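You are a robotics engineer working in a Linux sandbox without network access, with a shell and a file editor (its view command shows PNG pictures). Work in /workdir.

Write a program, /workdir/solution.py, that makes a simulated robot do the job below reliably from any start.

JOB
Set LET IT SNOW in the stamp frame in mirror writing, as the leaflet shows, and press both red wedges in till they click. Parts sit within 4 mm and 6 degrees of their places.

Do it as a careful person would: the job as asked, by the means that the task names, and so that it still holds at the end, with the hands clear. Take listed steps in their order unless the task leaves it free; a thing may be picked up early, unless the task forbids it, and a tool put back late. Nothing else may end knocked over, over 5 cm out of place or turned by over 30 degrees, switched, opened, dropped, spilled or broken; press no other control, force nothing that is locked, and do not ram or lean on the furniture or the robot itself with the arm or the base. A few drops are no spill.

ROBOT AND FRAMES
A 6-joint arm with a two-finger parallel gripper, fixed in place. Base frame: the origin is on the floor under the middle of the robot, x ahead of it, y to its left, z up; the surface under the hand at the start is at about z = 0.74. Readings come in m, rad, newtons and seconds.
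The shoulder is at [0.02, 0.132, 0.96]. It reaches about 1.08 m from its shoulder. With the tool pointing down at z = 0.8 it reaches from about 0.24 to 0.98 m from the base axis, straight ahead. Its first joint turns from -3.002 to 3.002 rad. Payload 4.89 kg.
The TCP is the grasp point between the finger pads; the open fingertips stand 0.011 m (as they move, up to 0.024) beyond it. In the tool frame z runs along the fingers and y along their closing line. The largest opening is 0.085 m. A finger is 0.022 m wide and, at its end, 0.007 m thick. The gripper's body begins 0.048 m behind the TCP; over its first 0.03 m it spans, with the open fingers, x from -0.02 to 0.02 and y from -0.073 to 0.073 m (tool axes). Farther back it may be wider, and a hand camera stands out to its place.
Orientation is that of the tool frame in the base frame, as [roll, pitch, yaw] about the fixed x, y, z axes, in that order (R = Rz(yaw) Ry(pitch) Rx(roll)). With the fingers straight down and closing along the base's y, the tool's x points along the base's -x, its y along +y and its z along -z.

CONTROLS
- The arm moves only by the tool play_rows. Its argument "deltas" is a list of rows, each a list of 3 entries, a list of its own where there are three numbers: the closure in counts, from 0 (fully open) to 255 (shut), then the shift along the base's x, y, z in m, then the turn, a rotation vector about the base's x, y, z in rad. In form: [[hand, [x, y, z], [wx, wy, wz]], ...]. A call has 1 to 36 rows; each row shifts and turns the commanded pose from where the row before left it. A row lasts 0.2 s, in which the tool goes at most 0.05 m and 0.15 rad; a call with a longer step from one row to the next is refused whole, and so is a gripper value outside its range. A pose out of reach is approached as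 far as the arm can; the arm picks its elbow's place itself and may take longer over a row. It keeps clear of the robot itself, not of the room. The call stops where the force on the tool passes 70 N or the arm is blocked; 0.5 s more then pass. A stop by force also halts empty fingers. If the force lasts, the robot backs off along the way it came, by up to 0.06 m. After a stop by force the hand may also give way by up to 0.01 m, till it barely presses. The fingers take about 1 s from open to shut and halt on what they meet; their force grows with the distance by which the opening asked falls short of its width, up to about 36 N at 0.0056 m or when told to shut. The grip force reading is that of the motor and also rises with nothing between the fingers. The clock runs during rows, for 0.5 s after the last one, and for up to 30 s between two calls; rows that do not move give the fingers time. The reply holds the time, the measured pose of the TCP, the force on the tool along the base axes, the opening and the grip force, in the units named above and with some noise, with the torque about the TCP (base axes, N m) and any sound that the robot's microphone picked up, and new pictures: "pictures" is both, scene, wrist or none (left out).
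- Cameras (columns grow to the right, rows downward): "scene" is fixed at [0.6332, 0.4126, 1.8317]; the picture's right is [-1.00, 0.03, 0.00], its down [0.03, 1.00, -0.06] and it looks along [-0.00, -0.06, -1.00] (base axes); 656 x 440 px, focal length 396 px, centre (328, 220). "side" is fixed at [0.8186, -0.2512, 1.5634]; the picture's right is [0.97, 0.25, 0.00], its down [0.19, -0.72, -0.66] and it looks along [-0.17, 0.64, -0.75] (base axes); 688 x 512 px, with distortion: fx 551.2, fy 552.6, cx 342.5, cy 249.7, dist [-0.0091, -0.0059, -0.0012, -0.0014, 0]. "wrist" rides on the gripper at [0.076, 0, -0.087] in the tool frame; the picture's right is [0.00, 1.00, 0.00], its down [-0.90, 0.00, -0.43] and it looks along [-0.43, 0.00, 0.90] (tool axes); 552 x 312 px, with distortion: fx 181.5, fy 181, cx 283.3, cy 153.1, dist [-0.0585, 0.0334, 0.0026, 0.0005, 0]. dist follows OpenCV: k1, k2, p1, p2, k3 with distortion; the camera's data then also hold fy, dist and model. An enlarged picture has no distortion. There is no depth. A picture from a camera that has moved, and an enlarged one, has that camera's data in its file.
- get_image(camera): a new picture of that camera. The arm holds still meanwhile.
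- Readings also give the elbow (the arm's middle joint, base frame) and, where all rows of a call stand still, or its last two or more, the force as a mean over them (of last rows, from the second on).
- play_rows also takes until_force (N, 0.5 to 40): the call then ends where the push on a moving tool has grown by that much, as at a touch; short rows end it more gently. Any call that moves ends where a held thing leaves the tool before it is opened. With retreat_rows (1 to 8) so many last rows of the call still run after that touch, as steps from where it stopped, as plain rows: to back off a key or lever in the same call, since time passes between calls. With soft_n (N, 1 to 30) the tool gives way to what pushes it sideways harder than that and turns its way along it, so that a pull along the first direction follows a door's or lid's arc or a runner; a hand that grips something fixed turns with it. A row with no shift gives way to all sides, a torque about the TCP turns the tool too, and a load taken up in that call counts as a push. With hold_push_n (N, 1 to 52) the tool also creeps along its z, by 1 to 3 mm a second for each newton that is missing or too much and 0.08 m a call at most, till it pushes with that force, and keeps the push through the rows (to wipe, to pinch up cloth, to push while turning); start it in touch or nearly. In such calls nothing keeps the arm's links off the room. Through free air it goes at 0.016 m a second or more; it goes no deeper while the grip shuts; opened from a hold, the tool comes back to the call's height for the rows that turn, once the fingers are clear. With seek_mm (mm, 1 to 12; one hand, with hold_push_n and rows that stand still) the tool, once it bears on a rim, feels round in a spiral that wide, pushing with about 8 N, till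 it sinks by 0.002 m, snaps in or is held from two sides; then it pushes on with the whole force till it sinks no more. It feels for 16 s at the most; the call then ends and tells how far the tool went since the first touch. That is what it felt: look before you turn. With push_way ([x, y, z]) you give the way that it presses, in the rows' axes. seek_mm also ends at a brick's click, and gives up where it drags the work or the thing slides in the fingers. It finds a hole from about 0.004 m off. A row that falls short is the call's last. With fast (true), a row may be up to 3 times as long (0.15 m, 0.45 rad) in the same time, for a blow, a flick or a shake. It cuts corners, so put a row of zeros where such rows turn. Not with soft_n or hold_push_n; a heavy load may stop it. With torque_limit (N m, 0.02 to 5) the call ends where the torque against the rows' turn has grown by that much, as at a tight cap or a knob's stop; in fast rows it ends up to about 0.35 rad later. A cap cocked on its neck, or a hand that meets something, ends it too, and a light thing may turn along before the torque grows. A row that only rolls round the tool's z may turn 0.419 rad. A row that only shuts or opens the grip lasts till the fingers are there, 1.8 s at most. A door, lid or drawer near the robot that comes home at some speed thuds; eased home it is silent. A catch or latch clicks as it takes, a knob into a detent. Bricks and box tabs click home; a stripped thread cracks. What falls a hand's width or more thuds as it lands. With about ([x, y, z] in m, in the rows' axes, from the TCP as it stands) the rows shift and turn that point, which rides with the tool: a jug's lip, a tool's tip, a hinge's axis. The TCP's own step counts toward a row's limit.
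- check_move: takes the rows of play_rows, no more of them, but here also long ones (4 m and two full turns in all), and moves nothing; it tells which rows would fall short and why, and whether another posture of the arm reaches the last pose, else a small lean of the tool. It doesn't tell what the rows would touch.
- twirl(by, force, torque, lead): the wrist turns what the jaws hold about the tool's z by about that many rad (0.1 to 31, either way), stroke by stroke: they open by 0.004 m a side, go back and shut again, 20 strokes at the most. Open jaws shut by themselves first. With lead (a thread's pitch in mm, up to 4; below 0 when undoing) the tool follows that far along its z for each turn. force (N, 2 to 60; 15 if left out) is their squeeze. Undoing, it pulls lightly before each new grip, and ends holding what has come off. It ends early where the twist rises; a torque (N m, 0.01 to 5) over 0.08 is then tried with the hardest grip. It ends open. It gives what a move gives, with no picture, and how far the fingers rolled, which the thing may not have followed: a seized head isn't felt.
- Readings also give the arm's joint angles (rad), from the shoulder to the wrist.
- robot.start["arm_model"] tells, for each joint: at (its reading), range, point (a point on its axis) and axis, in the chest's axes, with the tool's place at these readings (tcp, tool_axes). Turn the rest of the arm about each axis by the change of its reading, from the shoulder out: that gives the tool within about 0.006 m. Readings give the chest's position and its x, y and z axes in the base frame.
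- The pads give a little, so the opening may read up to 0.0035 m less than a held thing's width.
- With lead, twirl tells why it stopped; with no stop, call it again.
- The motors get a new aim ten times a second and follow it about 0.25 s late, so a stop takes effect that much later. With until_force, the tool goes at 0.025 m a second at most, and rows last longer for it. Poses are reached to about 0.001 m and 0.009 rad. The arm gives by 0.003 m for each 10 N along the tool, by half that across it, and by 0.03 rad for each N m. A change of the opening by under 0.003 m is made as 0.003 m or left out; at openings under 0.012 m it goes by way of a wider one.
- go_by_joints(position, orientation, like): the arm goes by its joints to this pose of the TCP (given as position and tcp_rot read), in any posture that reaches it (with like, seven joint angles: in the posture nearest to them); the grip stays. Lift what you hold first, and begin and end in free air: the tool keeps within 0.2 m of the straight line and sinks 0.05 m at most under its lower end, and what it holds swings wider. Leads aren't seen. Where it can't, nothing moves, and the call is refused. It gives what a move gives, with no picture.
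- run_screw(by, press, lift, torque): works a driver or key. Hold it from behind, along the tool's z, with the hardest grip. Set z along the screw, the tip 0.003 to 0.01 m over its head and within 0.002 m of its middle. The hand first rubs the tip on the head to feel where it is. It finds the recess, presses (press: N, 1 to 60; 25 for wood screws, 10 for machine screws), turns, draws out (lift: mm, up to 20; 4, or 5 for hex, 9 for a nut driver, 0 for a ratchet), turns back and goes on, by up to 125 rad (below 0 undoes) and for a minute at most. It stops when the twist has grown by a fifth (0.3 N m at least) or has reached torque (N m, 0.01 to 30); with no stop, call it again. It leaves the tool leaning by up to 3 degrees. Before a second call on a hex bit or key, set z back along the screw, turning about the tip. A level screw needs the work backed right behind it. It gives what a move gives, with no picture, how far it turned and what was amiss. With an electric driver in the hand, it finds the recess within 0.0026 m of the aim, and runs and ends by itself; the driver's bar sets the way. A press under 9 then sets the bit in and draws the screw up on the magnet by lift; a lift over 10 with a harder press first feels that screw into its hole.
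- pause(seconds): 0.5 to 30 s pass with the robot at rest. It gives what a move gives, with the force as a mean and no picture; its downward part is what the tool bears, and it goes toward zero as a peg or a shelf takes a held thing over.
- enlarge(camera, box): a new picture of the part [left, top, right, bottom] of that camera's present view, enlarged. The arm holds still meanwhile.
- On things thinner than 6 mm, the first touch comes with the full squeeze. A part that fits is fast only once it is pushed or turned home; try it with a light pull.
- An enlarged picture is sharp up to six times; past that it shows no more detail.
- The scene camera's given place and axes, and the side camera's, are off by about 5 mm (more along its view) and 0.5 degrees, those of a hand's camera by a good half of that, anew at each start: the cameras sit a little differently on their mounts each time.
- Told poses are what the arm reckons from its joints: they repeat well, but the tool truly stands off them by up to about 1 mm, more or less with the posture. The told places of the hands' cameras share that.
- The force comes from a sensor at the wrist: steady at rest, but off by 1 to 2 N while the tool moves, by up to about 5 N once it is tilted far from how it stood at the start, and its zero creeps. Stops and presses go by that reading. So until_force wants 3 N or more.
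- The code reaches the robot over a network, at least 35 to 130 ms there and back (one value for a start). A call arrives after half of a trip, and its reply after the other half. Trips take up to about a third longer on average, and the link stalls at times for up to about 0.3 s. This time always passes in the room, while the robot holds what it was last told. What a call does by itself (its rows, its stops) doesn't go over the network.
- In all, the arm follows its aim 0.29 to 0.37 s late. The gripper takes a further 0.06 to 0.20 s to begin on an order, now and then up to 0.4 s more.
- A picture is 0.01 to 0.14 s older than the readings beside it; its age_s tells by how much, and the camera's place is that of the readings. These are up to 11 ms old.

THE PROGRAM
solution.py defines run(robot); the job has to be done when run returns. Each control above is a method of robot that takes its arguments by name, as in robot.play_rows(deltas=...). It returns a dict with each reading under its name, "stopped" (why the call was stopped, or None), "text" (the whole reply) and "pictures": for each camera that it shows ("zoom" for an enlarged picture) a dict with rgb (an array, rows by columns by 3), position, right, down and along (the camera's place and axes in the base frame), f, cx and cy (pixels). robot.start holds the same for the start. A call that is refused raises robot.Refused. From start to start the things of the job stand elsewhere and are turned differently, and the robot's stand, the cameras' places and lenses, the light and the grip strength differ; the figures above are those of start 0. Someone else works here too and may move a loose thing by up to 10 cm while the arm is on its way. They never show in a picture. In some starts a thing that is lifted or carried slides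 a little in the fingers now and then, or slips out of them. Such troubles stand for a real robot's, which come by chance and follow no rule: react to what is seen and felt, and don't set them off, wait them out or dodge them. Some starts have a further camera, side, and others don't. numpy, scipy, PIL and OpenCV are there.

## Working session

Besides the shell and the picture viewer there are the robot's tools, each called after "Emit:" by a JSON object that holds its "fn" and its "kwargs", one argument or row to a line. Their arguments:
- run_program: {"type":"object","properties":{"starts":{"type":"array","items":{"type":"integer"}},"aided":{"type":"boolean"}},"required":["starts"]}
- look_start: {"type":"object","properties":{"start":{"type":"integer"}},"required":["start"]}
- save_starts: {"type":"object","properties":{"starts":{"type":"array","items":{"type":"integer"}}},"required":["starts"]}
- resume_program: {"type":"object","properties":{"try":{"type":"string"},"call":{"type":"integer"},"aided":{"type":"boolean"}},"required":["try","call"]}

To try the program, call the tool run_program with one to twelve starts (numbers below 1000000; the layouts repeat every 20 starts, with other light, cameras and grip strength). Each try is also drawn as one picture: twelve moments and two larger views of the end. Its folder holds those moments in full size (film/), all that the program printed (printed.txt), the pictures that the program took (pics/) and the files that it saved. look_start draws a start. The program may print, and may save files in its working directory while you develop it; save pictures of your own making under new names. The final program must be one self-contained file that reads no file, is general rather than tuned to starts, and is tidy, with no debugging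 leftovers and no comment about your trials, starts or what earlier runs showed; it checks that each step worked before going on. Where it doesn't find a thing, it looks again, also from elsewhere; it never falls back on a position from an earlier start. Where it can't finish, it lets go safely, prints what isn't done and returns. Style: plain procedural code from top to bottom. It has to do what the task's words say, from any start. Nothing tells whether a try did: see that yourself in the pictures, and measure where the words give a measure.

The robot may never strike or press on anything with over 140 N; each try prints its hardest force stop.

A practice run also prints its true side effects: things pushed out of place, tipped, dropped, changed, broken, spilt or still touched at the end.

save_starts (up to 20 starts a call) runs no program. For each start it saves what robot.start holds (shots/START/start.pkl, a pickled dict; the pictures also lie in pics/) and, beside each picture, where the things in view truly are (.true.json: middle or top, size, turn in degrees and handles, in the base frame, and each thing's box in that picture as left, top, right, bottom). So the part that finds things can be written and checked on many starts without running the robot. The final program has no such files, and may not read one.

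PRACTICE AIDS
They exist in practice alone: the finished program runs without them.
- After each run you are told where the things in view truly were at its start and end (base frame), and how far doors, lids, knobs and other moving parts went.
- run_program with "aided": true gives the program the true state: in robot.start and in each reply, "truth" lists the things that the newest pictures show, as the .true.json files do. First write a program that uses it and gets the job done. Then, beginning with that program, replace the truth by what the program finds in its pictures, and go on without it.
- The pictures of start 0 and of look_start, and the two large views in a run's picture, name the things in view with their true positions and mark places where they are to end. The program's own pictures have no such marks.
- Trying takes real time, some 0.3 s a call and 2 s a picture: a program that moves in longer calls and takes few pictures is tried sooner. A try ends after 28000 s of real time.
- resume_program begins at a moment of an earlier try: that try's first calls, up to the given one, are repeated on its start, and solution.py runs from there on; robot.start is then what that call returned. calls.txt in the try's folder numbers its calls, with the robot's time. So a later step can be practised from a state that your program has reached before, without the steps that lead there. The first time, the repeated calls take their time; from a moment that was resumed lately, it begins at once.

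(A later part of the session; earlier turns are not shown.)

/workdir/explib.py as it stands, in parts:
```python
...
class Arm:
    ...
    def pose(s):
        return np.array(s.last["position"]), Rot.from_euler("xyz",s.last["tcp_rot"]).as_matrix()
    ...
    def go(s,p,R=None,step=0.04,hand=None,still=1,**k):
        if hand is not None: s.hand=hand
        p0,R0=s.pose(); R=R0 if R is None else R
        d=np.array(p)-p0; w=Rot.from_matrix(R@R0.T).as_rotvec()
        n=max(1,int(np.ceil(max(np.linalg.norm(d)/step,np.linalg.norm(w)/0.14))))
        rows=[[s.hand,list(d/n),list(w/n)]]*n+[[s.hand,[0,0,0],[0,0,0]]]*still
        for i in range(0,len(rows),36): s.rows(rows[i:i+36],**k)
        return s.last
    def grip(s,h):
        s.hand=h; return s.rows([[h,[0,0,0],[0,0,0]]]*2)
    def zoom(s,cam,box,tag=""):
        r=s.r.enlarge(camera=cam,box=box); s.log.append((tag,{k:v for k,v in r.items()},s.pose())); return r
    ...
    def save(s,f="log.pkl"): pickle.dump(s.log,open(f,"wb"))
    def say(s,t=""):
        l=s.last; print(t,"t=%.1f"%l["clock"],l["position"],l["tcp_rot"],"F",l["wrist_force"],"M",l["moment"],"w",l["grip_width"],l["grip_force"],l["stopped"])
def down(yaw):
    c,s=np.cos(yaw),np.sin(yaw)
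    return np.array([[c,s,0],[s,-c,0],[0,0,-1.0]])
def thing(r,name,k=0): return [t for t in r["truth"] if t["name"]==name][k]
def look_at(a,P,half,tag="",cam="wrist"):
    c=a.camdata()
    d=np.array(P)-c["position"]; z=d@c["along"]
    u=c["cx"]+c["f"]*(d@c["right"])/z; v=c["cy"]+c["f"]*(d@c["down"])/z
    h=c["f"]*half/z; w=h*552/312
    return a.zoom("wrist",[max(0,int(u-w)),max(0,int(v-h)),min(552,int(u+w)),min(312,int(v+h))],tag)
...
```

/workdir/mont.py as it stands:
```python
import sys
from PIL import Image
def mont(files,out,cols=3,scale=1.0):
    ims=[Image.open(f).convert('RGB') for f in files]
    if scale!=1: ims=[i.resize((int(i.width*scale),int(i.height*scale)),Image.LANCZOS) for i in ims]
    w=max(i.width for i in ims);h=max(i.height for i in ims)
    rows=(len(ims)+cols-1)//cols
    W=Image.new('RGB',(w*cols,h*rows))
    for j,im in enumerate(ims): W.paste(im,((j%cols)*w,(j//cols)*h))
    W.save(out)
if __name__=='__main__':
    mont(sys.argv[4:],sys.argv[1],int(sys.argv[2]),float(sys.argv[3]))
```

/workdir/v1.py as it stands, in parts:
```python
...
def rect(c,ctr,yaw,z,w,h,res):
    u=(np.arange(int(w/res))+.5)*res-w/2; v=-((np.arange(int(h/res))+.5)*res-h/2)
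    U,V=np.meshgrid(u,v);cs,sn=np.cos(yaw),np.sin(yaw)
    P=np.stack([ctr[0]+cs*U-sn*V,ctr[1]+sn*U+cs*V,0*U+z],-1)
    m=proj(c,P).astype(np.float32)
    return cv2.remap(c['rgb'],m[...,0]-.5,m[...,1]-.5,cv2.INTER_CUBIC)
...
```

```bash
cd /workdir; P=runs/006_start1/pics; ls $P/*zoom.png | wc -l; python3 mont.py pics/a.png 4 0.88 $(ls $P/*zoom.png); python3 - <<'E'
import pickle,numpy as np
from scipy.spatial.transform import Rotation as Rot
o=pickle.load(open('runs/006_start1/lat.pkl','rb'))
for s in (slice(1,40),slice(41,80)):
    C=np.array([x[0] for x in o[s]])*1000; M=np.array([x[2] for x in o[s]])*1000
    print('err mean',(M-C).mean(0),'sd',(M-C).std(0),'max',np.abs(M-C-(M-C).mean(0)).max(0))
    best=[]
    for ang in np.arange(-45,45,0.5):
        for st in np.arange(0.7,1.4,0.01):
            a=np.radians(ang);u=M[:,:2]@[[np.cos(a),-np.sin(a)],[np.sin(a),np.cos(a)]]
            best.append((np.abs(np.exp(2j*np.pi*u/st).mean(0)).mean(),ang,st))
    print(max(best))
    print(np.round(np.sort(M[:,2]),1))
    E=np.array([Rot.from_matrix(x[3]@x[1].T).as_rotvec() for x in o[s]]); print('rot err',E.mean(0),E.std(0),np.abs(E).max(0))
    W=np.array([Rot.from_matrix(x[3]@o[s][0][1].T).as_rotvec() for x in o[s]]); print(np.round(W[20:]*1000).tolist())
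E
```

```text
22
err mean [ 0.20865622 -0.08159774 -0.03703276] sd [0.3297576  0.35874847 0.23418848] max [0.67313642 0.73343627 0.57659209]
(np.float64(0.32996840995084936), np.float64(-30.0), np.float64(1.1100000000000003))
[857.9 858.1 858.2 858.2 858.2 858.3 858.4 858.6 858.7 858.8 859.  859.3
 859.3 859.4 859.6 859.8 859.9 860.  860.  860.2 860.4 860.4 860.4 860.8
 860.9 860.9 861.  861.  861.1 861.4 861.4 861.5 861.5 861.6 861.6 861.7
 861.7 861.7 861.9]
rot err [ 0.00023036 -0.00096304 -0.00184344] [0.00173508 0.00185084 0.00250849] [0.00401961 0.00522263 0.00455235]
[[-7.0, 5.0, 6.0], [-7.0, 5.0, 6.0], [6.0, 7.0, -13.0], [9.0, -5.0, 11.0], [9.0, -5.0, 11.0], [-15.0, -3.0, -1.0], [-7.0, -9.0, 9.0], [12.0, -10.0, -9.0], [14.0, 9.0, 10.0], [3.0, 5.0, -11.0], [1.0, -12.0, -2.0], [-1.0, -13.0, 7.0], [-11.0, 3.0, -11.0], [-16.0, -3.0, 7.0], [7.0, -16.0, -2.0], [9.0, 9.0, -15.0], [4.0, -0.0, -14.0], [-1.0, -5.0, 13.0], [13.0, -2.0, 12.0]]
err mean [-0.05201973  0.09955081 -0.3298055 ] sd [0.27406347 0.31652778 0.3166147 ] max [0.61767516 0.65006661 0.76872383]
(np.float64(0.2755849198722524), np.float64(-26.0), np.float64(0.9000000000000001))
[857.6 857.7 857.7 858.3 858.5 858.5 858.6 858.6 858.7 858.7 859.3 859.4
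 859.4 859.5 859.5 859.5 859.6 859.6 859.7 859.8 859.8 859.8 860.  860.3
 860.4 860.5 860.5 860.5 860.6 860.7 860.8 860.8 860.9 861.3 861.4 861.5
 861.5 861.6 861.7]
rot err [-0.00218356 -0.00113255  0.00097967] [0.00178452 0.00166781 0.00192635] [0.00693696 0.0035172  0.00619633]
[[-16.0, -3.0, -0.0], [-0.0, -12.0, 0.0], [-14.0, 13.0, -9.0], [-4.0, 8.0, 3.0], [9.0, 12.0, -5.0], [-6.0, -12.0, 12.0], [11.0, -7.0, 12.0], [3.0, 17.0, 4.0], [8.0, 5.0, -5.0], [-15.0, -1.0, 2.0], [2.0, -1.0, 2.0], [2.0, -1.0, -7.0], [-9.0, 15.0, 2.0], [-1.0, -9.0, -7.0], [-6.0, 3.0, 2.0], [11.0, 13.0, -15.0], [-1.0, -10.0, -12.0], [-18.0, 0.0, -3.0], [-9.0, -6.0, -3.0]]
```

View /workdir/pics/a.png

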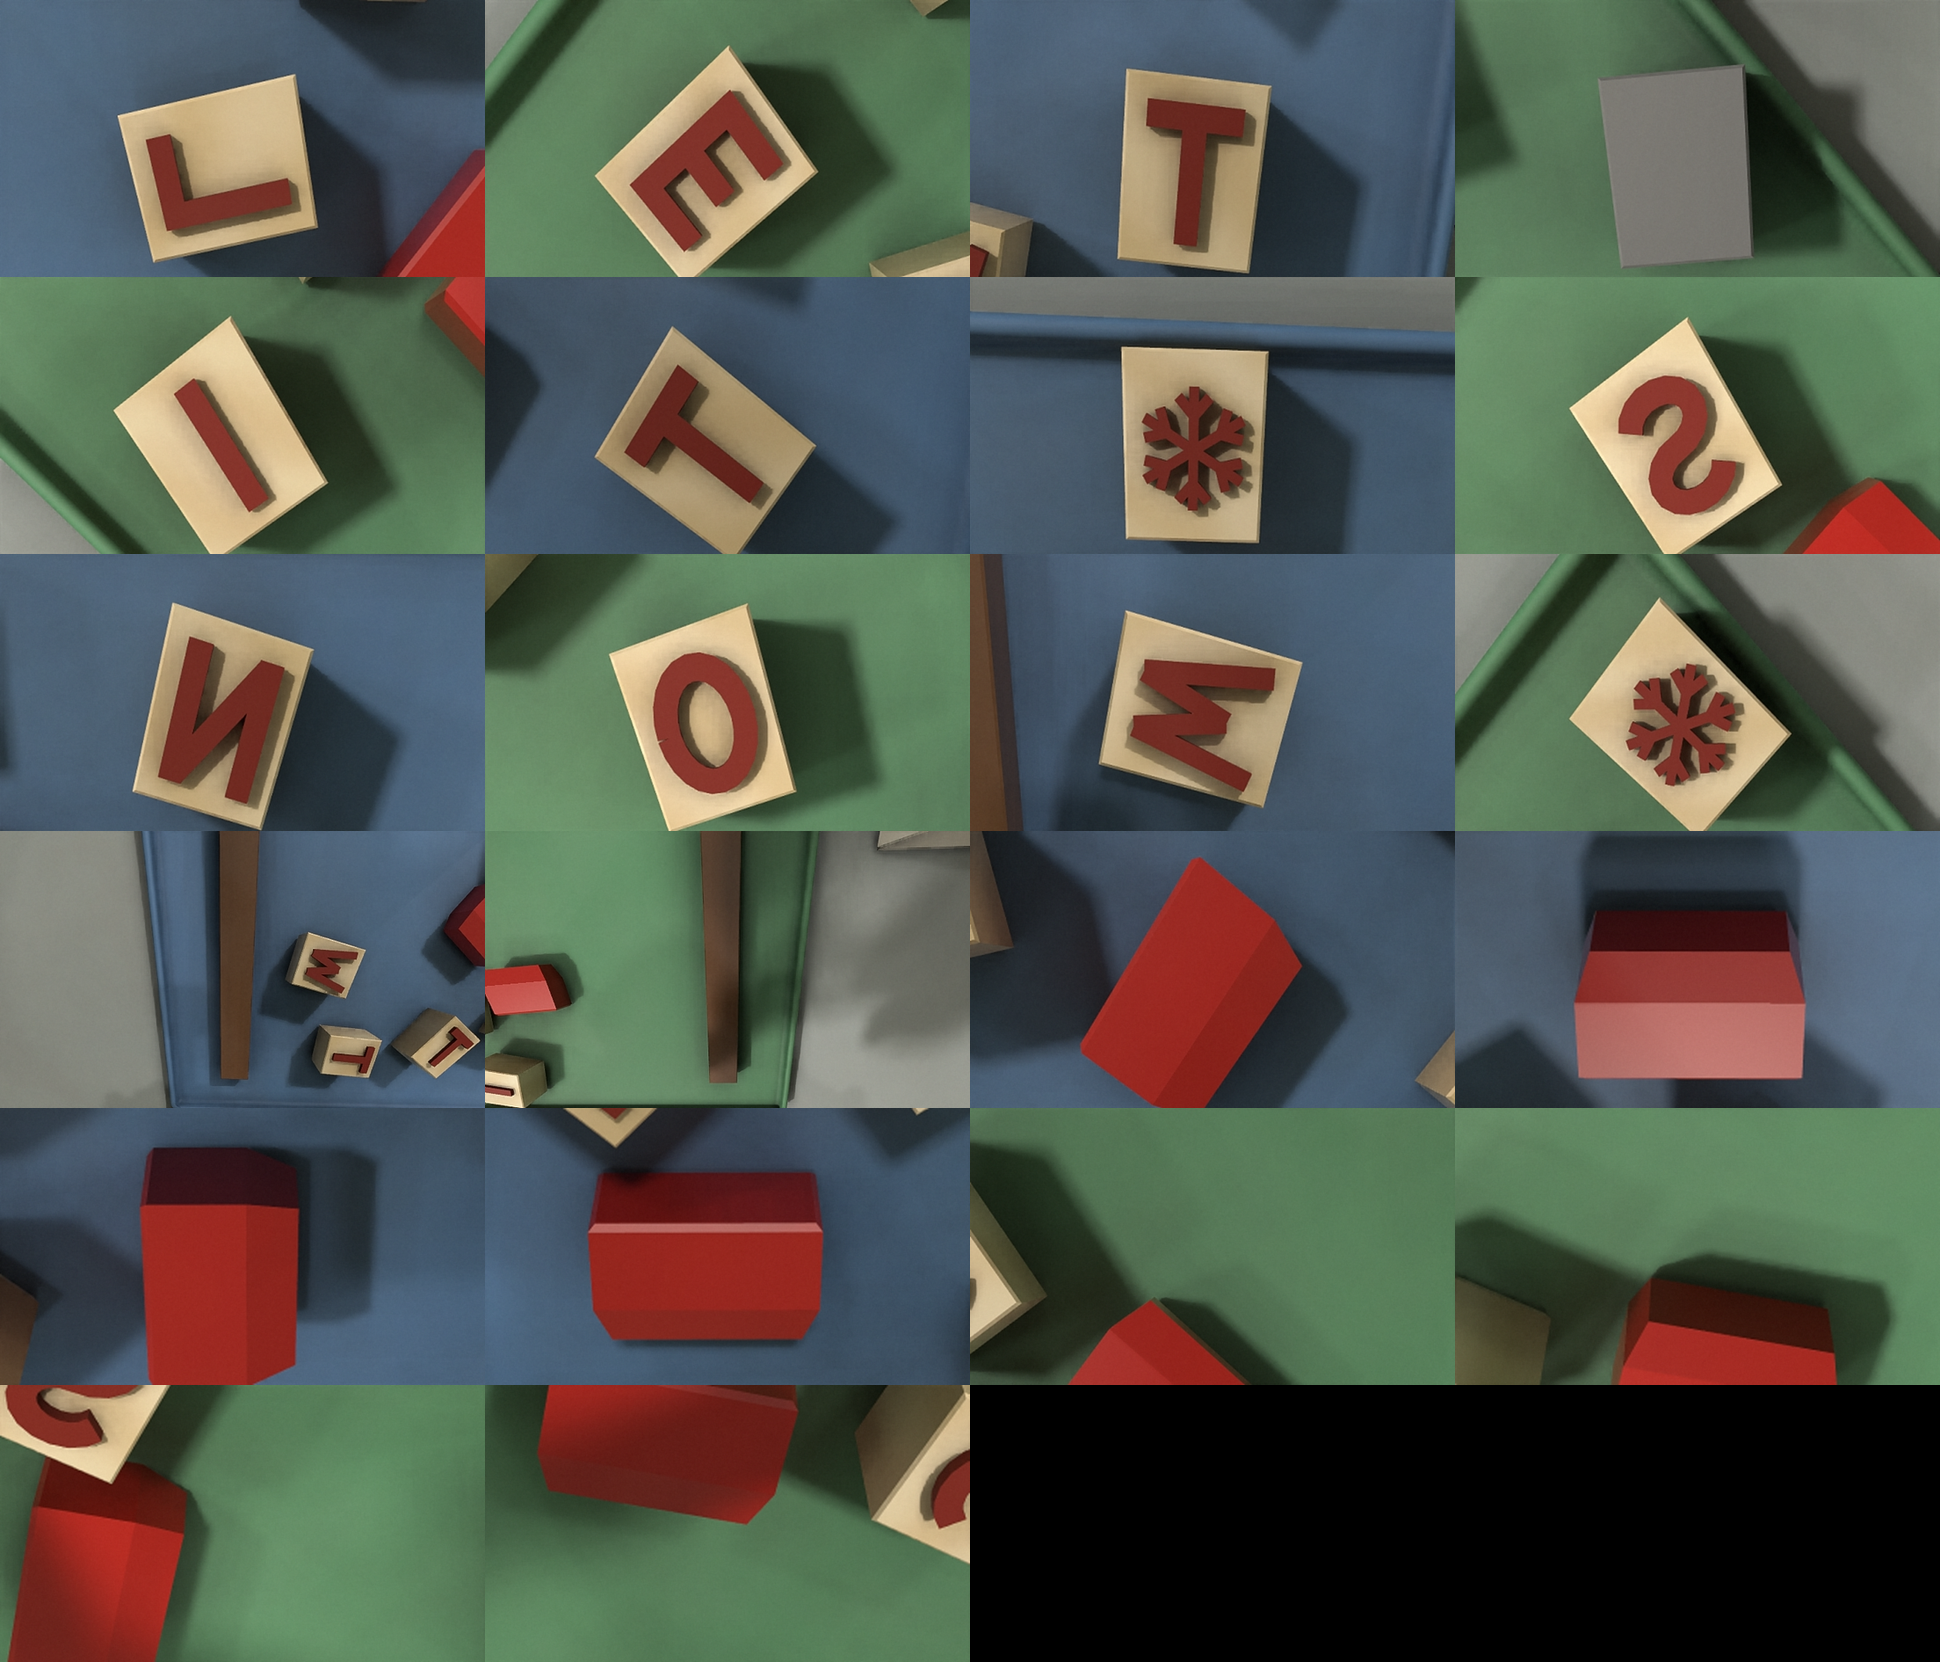

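```bash
cd /workdir; cat > v2.py <<'E'
import pickle,numpy as np,cv2,json
exec(open('v1.py').read().split("Z=[")[0])
L=pickle.load(open('runs/006_start1/log.pkl','rb'))
ims=[]
for t,r,p in L:
    c=r['pictures']['zoom']
    if 'stamp' in t['name'] or 'blank' in t['name']:
        z=0.772 if 'stamp' in t['name'] else 0.7685
        ctr=np.array(t['centre'][:2]); yaw=np.radians(t['yaw'])
        for it in range(2):
            im=rect(c,ctr,yaw,0.7685,0.04,0.04,0.0001).astype(float)
            m=((im[...,0]-im[...,2])/(im.sum(-1)+1)>(0.08 if 'stamp' in t['name'] else -0.01))&(im[...,0]>im[...,1]*.95)
            n,lab,st,ce=cv2.connectedComponentsWithStats(m.astype(np.uint8))
            (u,v),(w,h),a=cv2.minAreaRect(np.argwhere(lab==lab[200,200])[:,::-1].astype(np.float32))
            if a>45: a-=90; w,h=h,w
            d=np.array([u-199.5,-(v-199.5)])*1e-4
            ctr=ctr+[np.cos(yaw)*d[0]-np.sin(yaw)*d[1],np.sin(yaw)*d[0]+np.cos(yaw)*d[1]]; yaw-=np.radians(a)
        print(t['name'],round(w/10,2),round(h/10,2),np.round((ctr-t['centre'][:2])*1000,1),round(np.degrees(yaw)-t['yaw'],1))
        im=rect(c,ctr,yaw,z,0.03,0.034,0.0001).copy()
        for k in range(-14,15,2):
            for j in range(-16,17,2): cv2.circle(im,(150+k*10,170+j*10),1 if (k%10 or j%10) else 2,(0,0,255) if (k%10 or j%10) else (0,255,0),-1)
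        ims.append(im)
cv2.imwrite('pics/a.png',np.vstack([np.hstack(ims[:6]),np.hstack(ims[6:12])])[...,::-1])
E
python3 v2.py
```

```text
letter l stamp 24.5 30.4 [ 3.8 -2.6] 0.4
letter e stamp 24.5 30.7 [-0.3 -3.8] 0.0
letter t stamp 24.3 30.5 [ 4.1 -3. ] 0.0
blank spacer 24.14 30.14 [-0.1 -3.7] 0.4
letter i stamp 24.73 30.75 [-0.4 -4. ] 0.3
letter t stamp 24.3 30.4 [ 3.9 -2.7] 0.0
snowflake stamp 24.5 30.7 [ 3.7 -2.4] -0.5
letter s stamp 24.5 30.7 [-0.1 -3.8] 0.4
letter n stamp 24.2 30.3 [ 3.6 -2.8] 0.0
letter o stamp 24.5 30.7 [-0.1 -3.9] 0.4
letter w stamp 24.3 30.3 [3.2 3.4] -0.4
snowflake stamp 24.75 30.69 [ 0.2 -3.8] 0.3
```

View /workdir/pics/a.png

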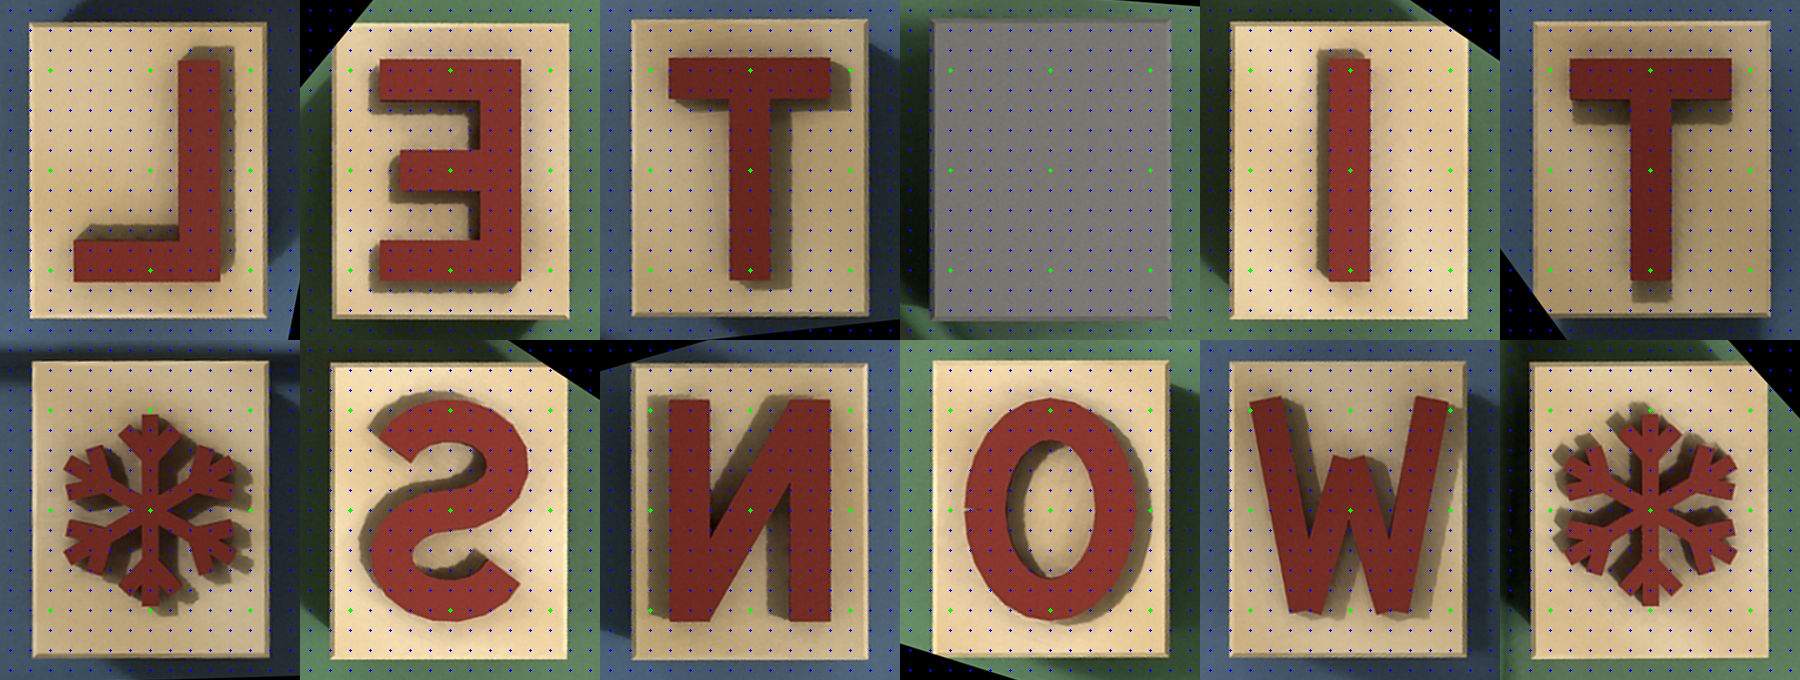

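```bash
cd /workdir; python3 - <<'E'
import json,numpy as np
c=json.load(open('runs/002_start0/pics/001_zoom.json'))
def ray(u,v): return np.array(c['along'])+(u-c['cx'])/c['f']*np.array(c['right'])+(v-c['cy'])/c['f']*np.array(c['down'])
o=np.array(c['position'])
def pl(u,v,z=0.74): r=ray(u,v); return o+r*(z-o[2])/r[2]
BL,BR=pl(117,249),pl(349,500); e=(BR-BL)/np.linalg.norm(BR-BL); print(BL,BR,np.linalg.norm(BR-BL))
for B,uv in ((BL,(248,14)),(BR,(558,243))):
    r=ray(*uv); T=o+r*((B-o)@e)/(r@e); d=T-B; print(T,np.linalg.norm(d),np.degrees(np.arctan2(np.hypot(d[0],d[1]),d[2])))
print(pl(493,426), np.linalg.norm(pl(493,426)-BR))
E
cat > e4.py <<'E'
def run(robot):
    a=Arm(robot)
    tr=robot.start["truth"]; Z=[0,0,0]
    def cnt(w): return int(round((0.0851-w)/0.000334))
    def side(P,half):
        c=robot.start["pictures"]["side"]; d=np.array(P)-c["position"]; z=d@c["along"]
        u=c["cx"]+c["f"]*(d@c["right"])/z; v=c["cy"]+c["f"]*(d@c["down"])/z; h=c["f"]*half/z
        a.zoom("side",[max(0,int(u-h*1.34)),max(0,int(v-h)),min(688,int(u+h*1.34)),min(512,int(v+h))],"side")
    for name,k,w,dyaw,tip in (("letter n stamp",0,0.030,0,0.0595),("blank spacer",0,0.030,0,0.0595),("spacing bar",0,0.018,0,0.054),("locking wedge",0,0.036,np.pi/2,0.052)):
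        t=thing(robot.start,name,k); c=np.array(t["centre"]); yaw=np.radians(t["yaw"])+dyaw
        if np.cos(yaw)>0: yaw+=np.pi
        R=down(yaw); z=0.7+tip+0.0235
        a.go([c[0],c[1],0.86],down(np.pi),hand=cnt(w+0.008)); a.go([c[0],c[1],z+0.045],R)
        look_at(a,c,0.03,name+" pre")
        a.go([c[0],c[1],z],R); a.grip(255); a.say(name)
        a.go([c[0],c[1],z+0.05],R); a.say()
        p,_=a.pose()
        look_at(a,p+[0,0,c[2]-z]+(R[:,0]*0.0 if "bar" not in name else R[:,0]*0.03),0.03 if "bar" not in name else 0.08,name+" held")
        if "letter" in name or "bar" in name: side(p+[0,0,0.03 if "letter" in name else -0.01],0.11 if "letter" in name else 0.04)
        a.go([c[0],c[1],z+0.0005],R); a.grip(cnt(w+0.008)); a.go([c[0],c[1],0.86],R)
    a.go([0.5,-0.15,0.9],down(np.pi)); a.grip(cnt(0.02))
    for yaw in (np.pi/2,np.pi,-np.pi/2):
        a.go([0.5,-0.15,0.9],down(yaw)); side([0.5,-0.15,0.93],0.1)
    a.save()
E
cat explib.py e4.py > solution.py
```

```text
[0.65703333 0.67166148 0.74      ] [0.94874714 0.37361783 0.74      ] 0.41704550747944064
[0.76331991 0.77569074 1.00094799] 0.30035442271019036 29.68048256016324
[1.05699778 0.47956946 0.99838635] 0.2995120324905056 30.379908616778405
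[1.08450232 0.50257432 0.74      ] 0.18724114638668088
```

Emit:
{"fn": "run_program", "kwargs": {
  "starts": [1],
  "aided": true
}}

```text
start 1: the program ran to its end; ended at 70 s after 50 calls; force stops 0; side effects: none; picture: runs/007_start1/film.png
truly, at the start (base frame, m): stamp frame middle [0.612, -0.171, 0.749], turned -62.0 degrees; letter l stamp middle [0.547, 0.061, 0.759], turned 11.0 degrees; letter e stamp middle [0.526, -0.384, 0.759], turned 175.0 degrees; letter t stamp middle [0.632, 0.178, 0.759], turned 84.0 degrees; blank spacer middle [0.639, -0.33, 0.757], turned -131.0 degrees; letter i stamp middle [0.559, -0.524, 0.759], turned -101.0 degrees; letter t stamp middle [0.578, 0.173, 0.759], turned 144.0 degrees; snowflake stamp middle [0.504, 0.086, 0.759], turned 89.0 degrees; letter s stamp middle [0.538, -0.48, 0.759], turned -102.0 degrees; letter n stamp middle [0.523, 0.162, 0.759], turned -106.0 degrees; letter o stamp middle [0.581, -0.369, 0.759], turned 62.0 degrees; letter w stamp middle [0.653, 0.129, 0.759], turned 76.0 degrees; snowflake stamp middle [0.52, -0.326, 0.759], turned -88.0 degrees; spacing bar middle [0.698, 0.125, 0.752], turned -92.0 degrees; spacing bar middle [0.699, -0.453, 0.752], turned -90.0 degrees; locking wedge middle [0.565, 0.111, 0.753], turned -36.0 degrees
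truly, at the end (base frame, m): stamp frame middle [0.612, -0.171, 0.749], turned -62.0 degrees; letter l stamp middle [0.547, 0.061, 0.759], turned 11.0 degrees; letter e stamp middle [0.526, -0.384, 0.759], turned 175.0 degrees; letter t stamp middle [0.632, 0.178, 0.759], turned 84.0 degrees; blank spacer middle [0.639, -0.33, 0.757], turned -131.0 degrees; letter i stamp middle [0.559, -0.524, 0.759], turned -101.0 degrees; letter t stamp middle [0.578, 0.173, 0.759], turned 144.0 degrees; snowflake stamp middle [0.504, 0.086, 0.759], turned 89.0 degrees; letter s stamp middle [0.538, -0.48, 0.759], turned -102.0 degrees; letter n stamp middle [0.522, 0.162, 0.759], turned -106.0 degrees; letter o stamp middle [0.581, -0.369, 0.759], turned 62.0 degrees; letter w stamp middle [0.653, 0.129, 0.759], turned 76.0 degrees; snowflake stamp middle [0.52, -0.326, 0.759], turned -87.0 degrees; spacing bar middle [0.698, 0.125, 0.752], turned -92.0 degrees; spacing bar middle [0.699, -0.452, 0.752], turned -90.0 degrees; locking wedge middle [0.564, 0.112, 0.753], turned -36.0 degrees
letter n stamp t=8.0 [0.5227, 0.1619, 0.7831] [-3.14, 0.0, -1.848] F [0.1, -0.1, 0.4] M [0.01, 0.02, 0.02] w 0.03 37.9 None
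 t=9.2 [0.5227, 0.1619, 0.8331] [-3.14, 0.0, -1.848] F [-0.1, -0.3, -0.5] M [0.03, -0.03, -0.02] w 0.03 38.0 None
blank spacer t=22.1 [0.639, -0.3301, 0.7835] [3.138, 0.002, -2.292] F [0.1, -0.4, 0.8] M [0.03, 0.02, 0.01] w 0.03 38.3 None
 t=23.4 [0.6386, -0.33, 0.8321] [3.136, 0.002, -2.283] F [0.1, -0.3, -0.6] M [0.04, 0.01, -0.02] w 0.03 37.4 None
spacing bar t=36.7 [0.698, 0.1248, 0.7784] [3.138, 0.0, -1.608] F [0.3, 0.1, 0.6] M [-0.02, 0.03, 0.01] w 0.0181 37.8 None
 t=38.0 [0.6971, 0.125, 0.8273] [-3.133, 0.003, -1.598] F [0.6, -0.1, -0.7] M [-0.01, 0.09, -0.02] w 0.0181 37.8 None
locking wedge t=50.5 [0.5642, 0.1106, 0.7754] [3.14, 0.007, -2.201] F [0.3, 0.0, 0.6] M [0.0, 0.02, -0.01] w 0.0359 38.7 None
 t=51.8 [0.5653, 0.111, 0.8264] [-3.141, -0.002, -2.193] F [0.2, 0.0, -0.5] M [0.0, 0.03, -0.02] w 0.0359 37.6 None
```

```bash
cd /workdir; P=runs/007_start1/pics; python3 - <<'E'
import glob
from PIL import Image
from mont import mont
F=sorted(glob.glob('runs/007_start1/pics/*zoom.png'))
mont([f for f in F if Image.open(f).width==552],'pics/a.png',4,0.85)
mont([f for f in F if Image.open(f).width!=552],'pics/b.png',3,0.8)
E
```

```text
(no output)
```

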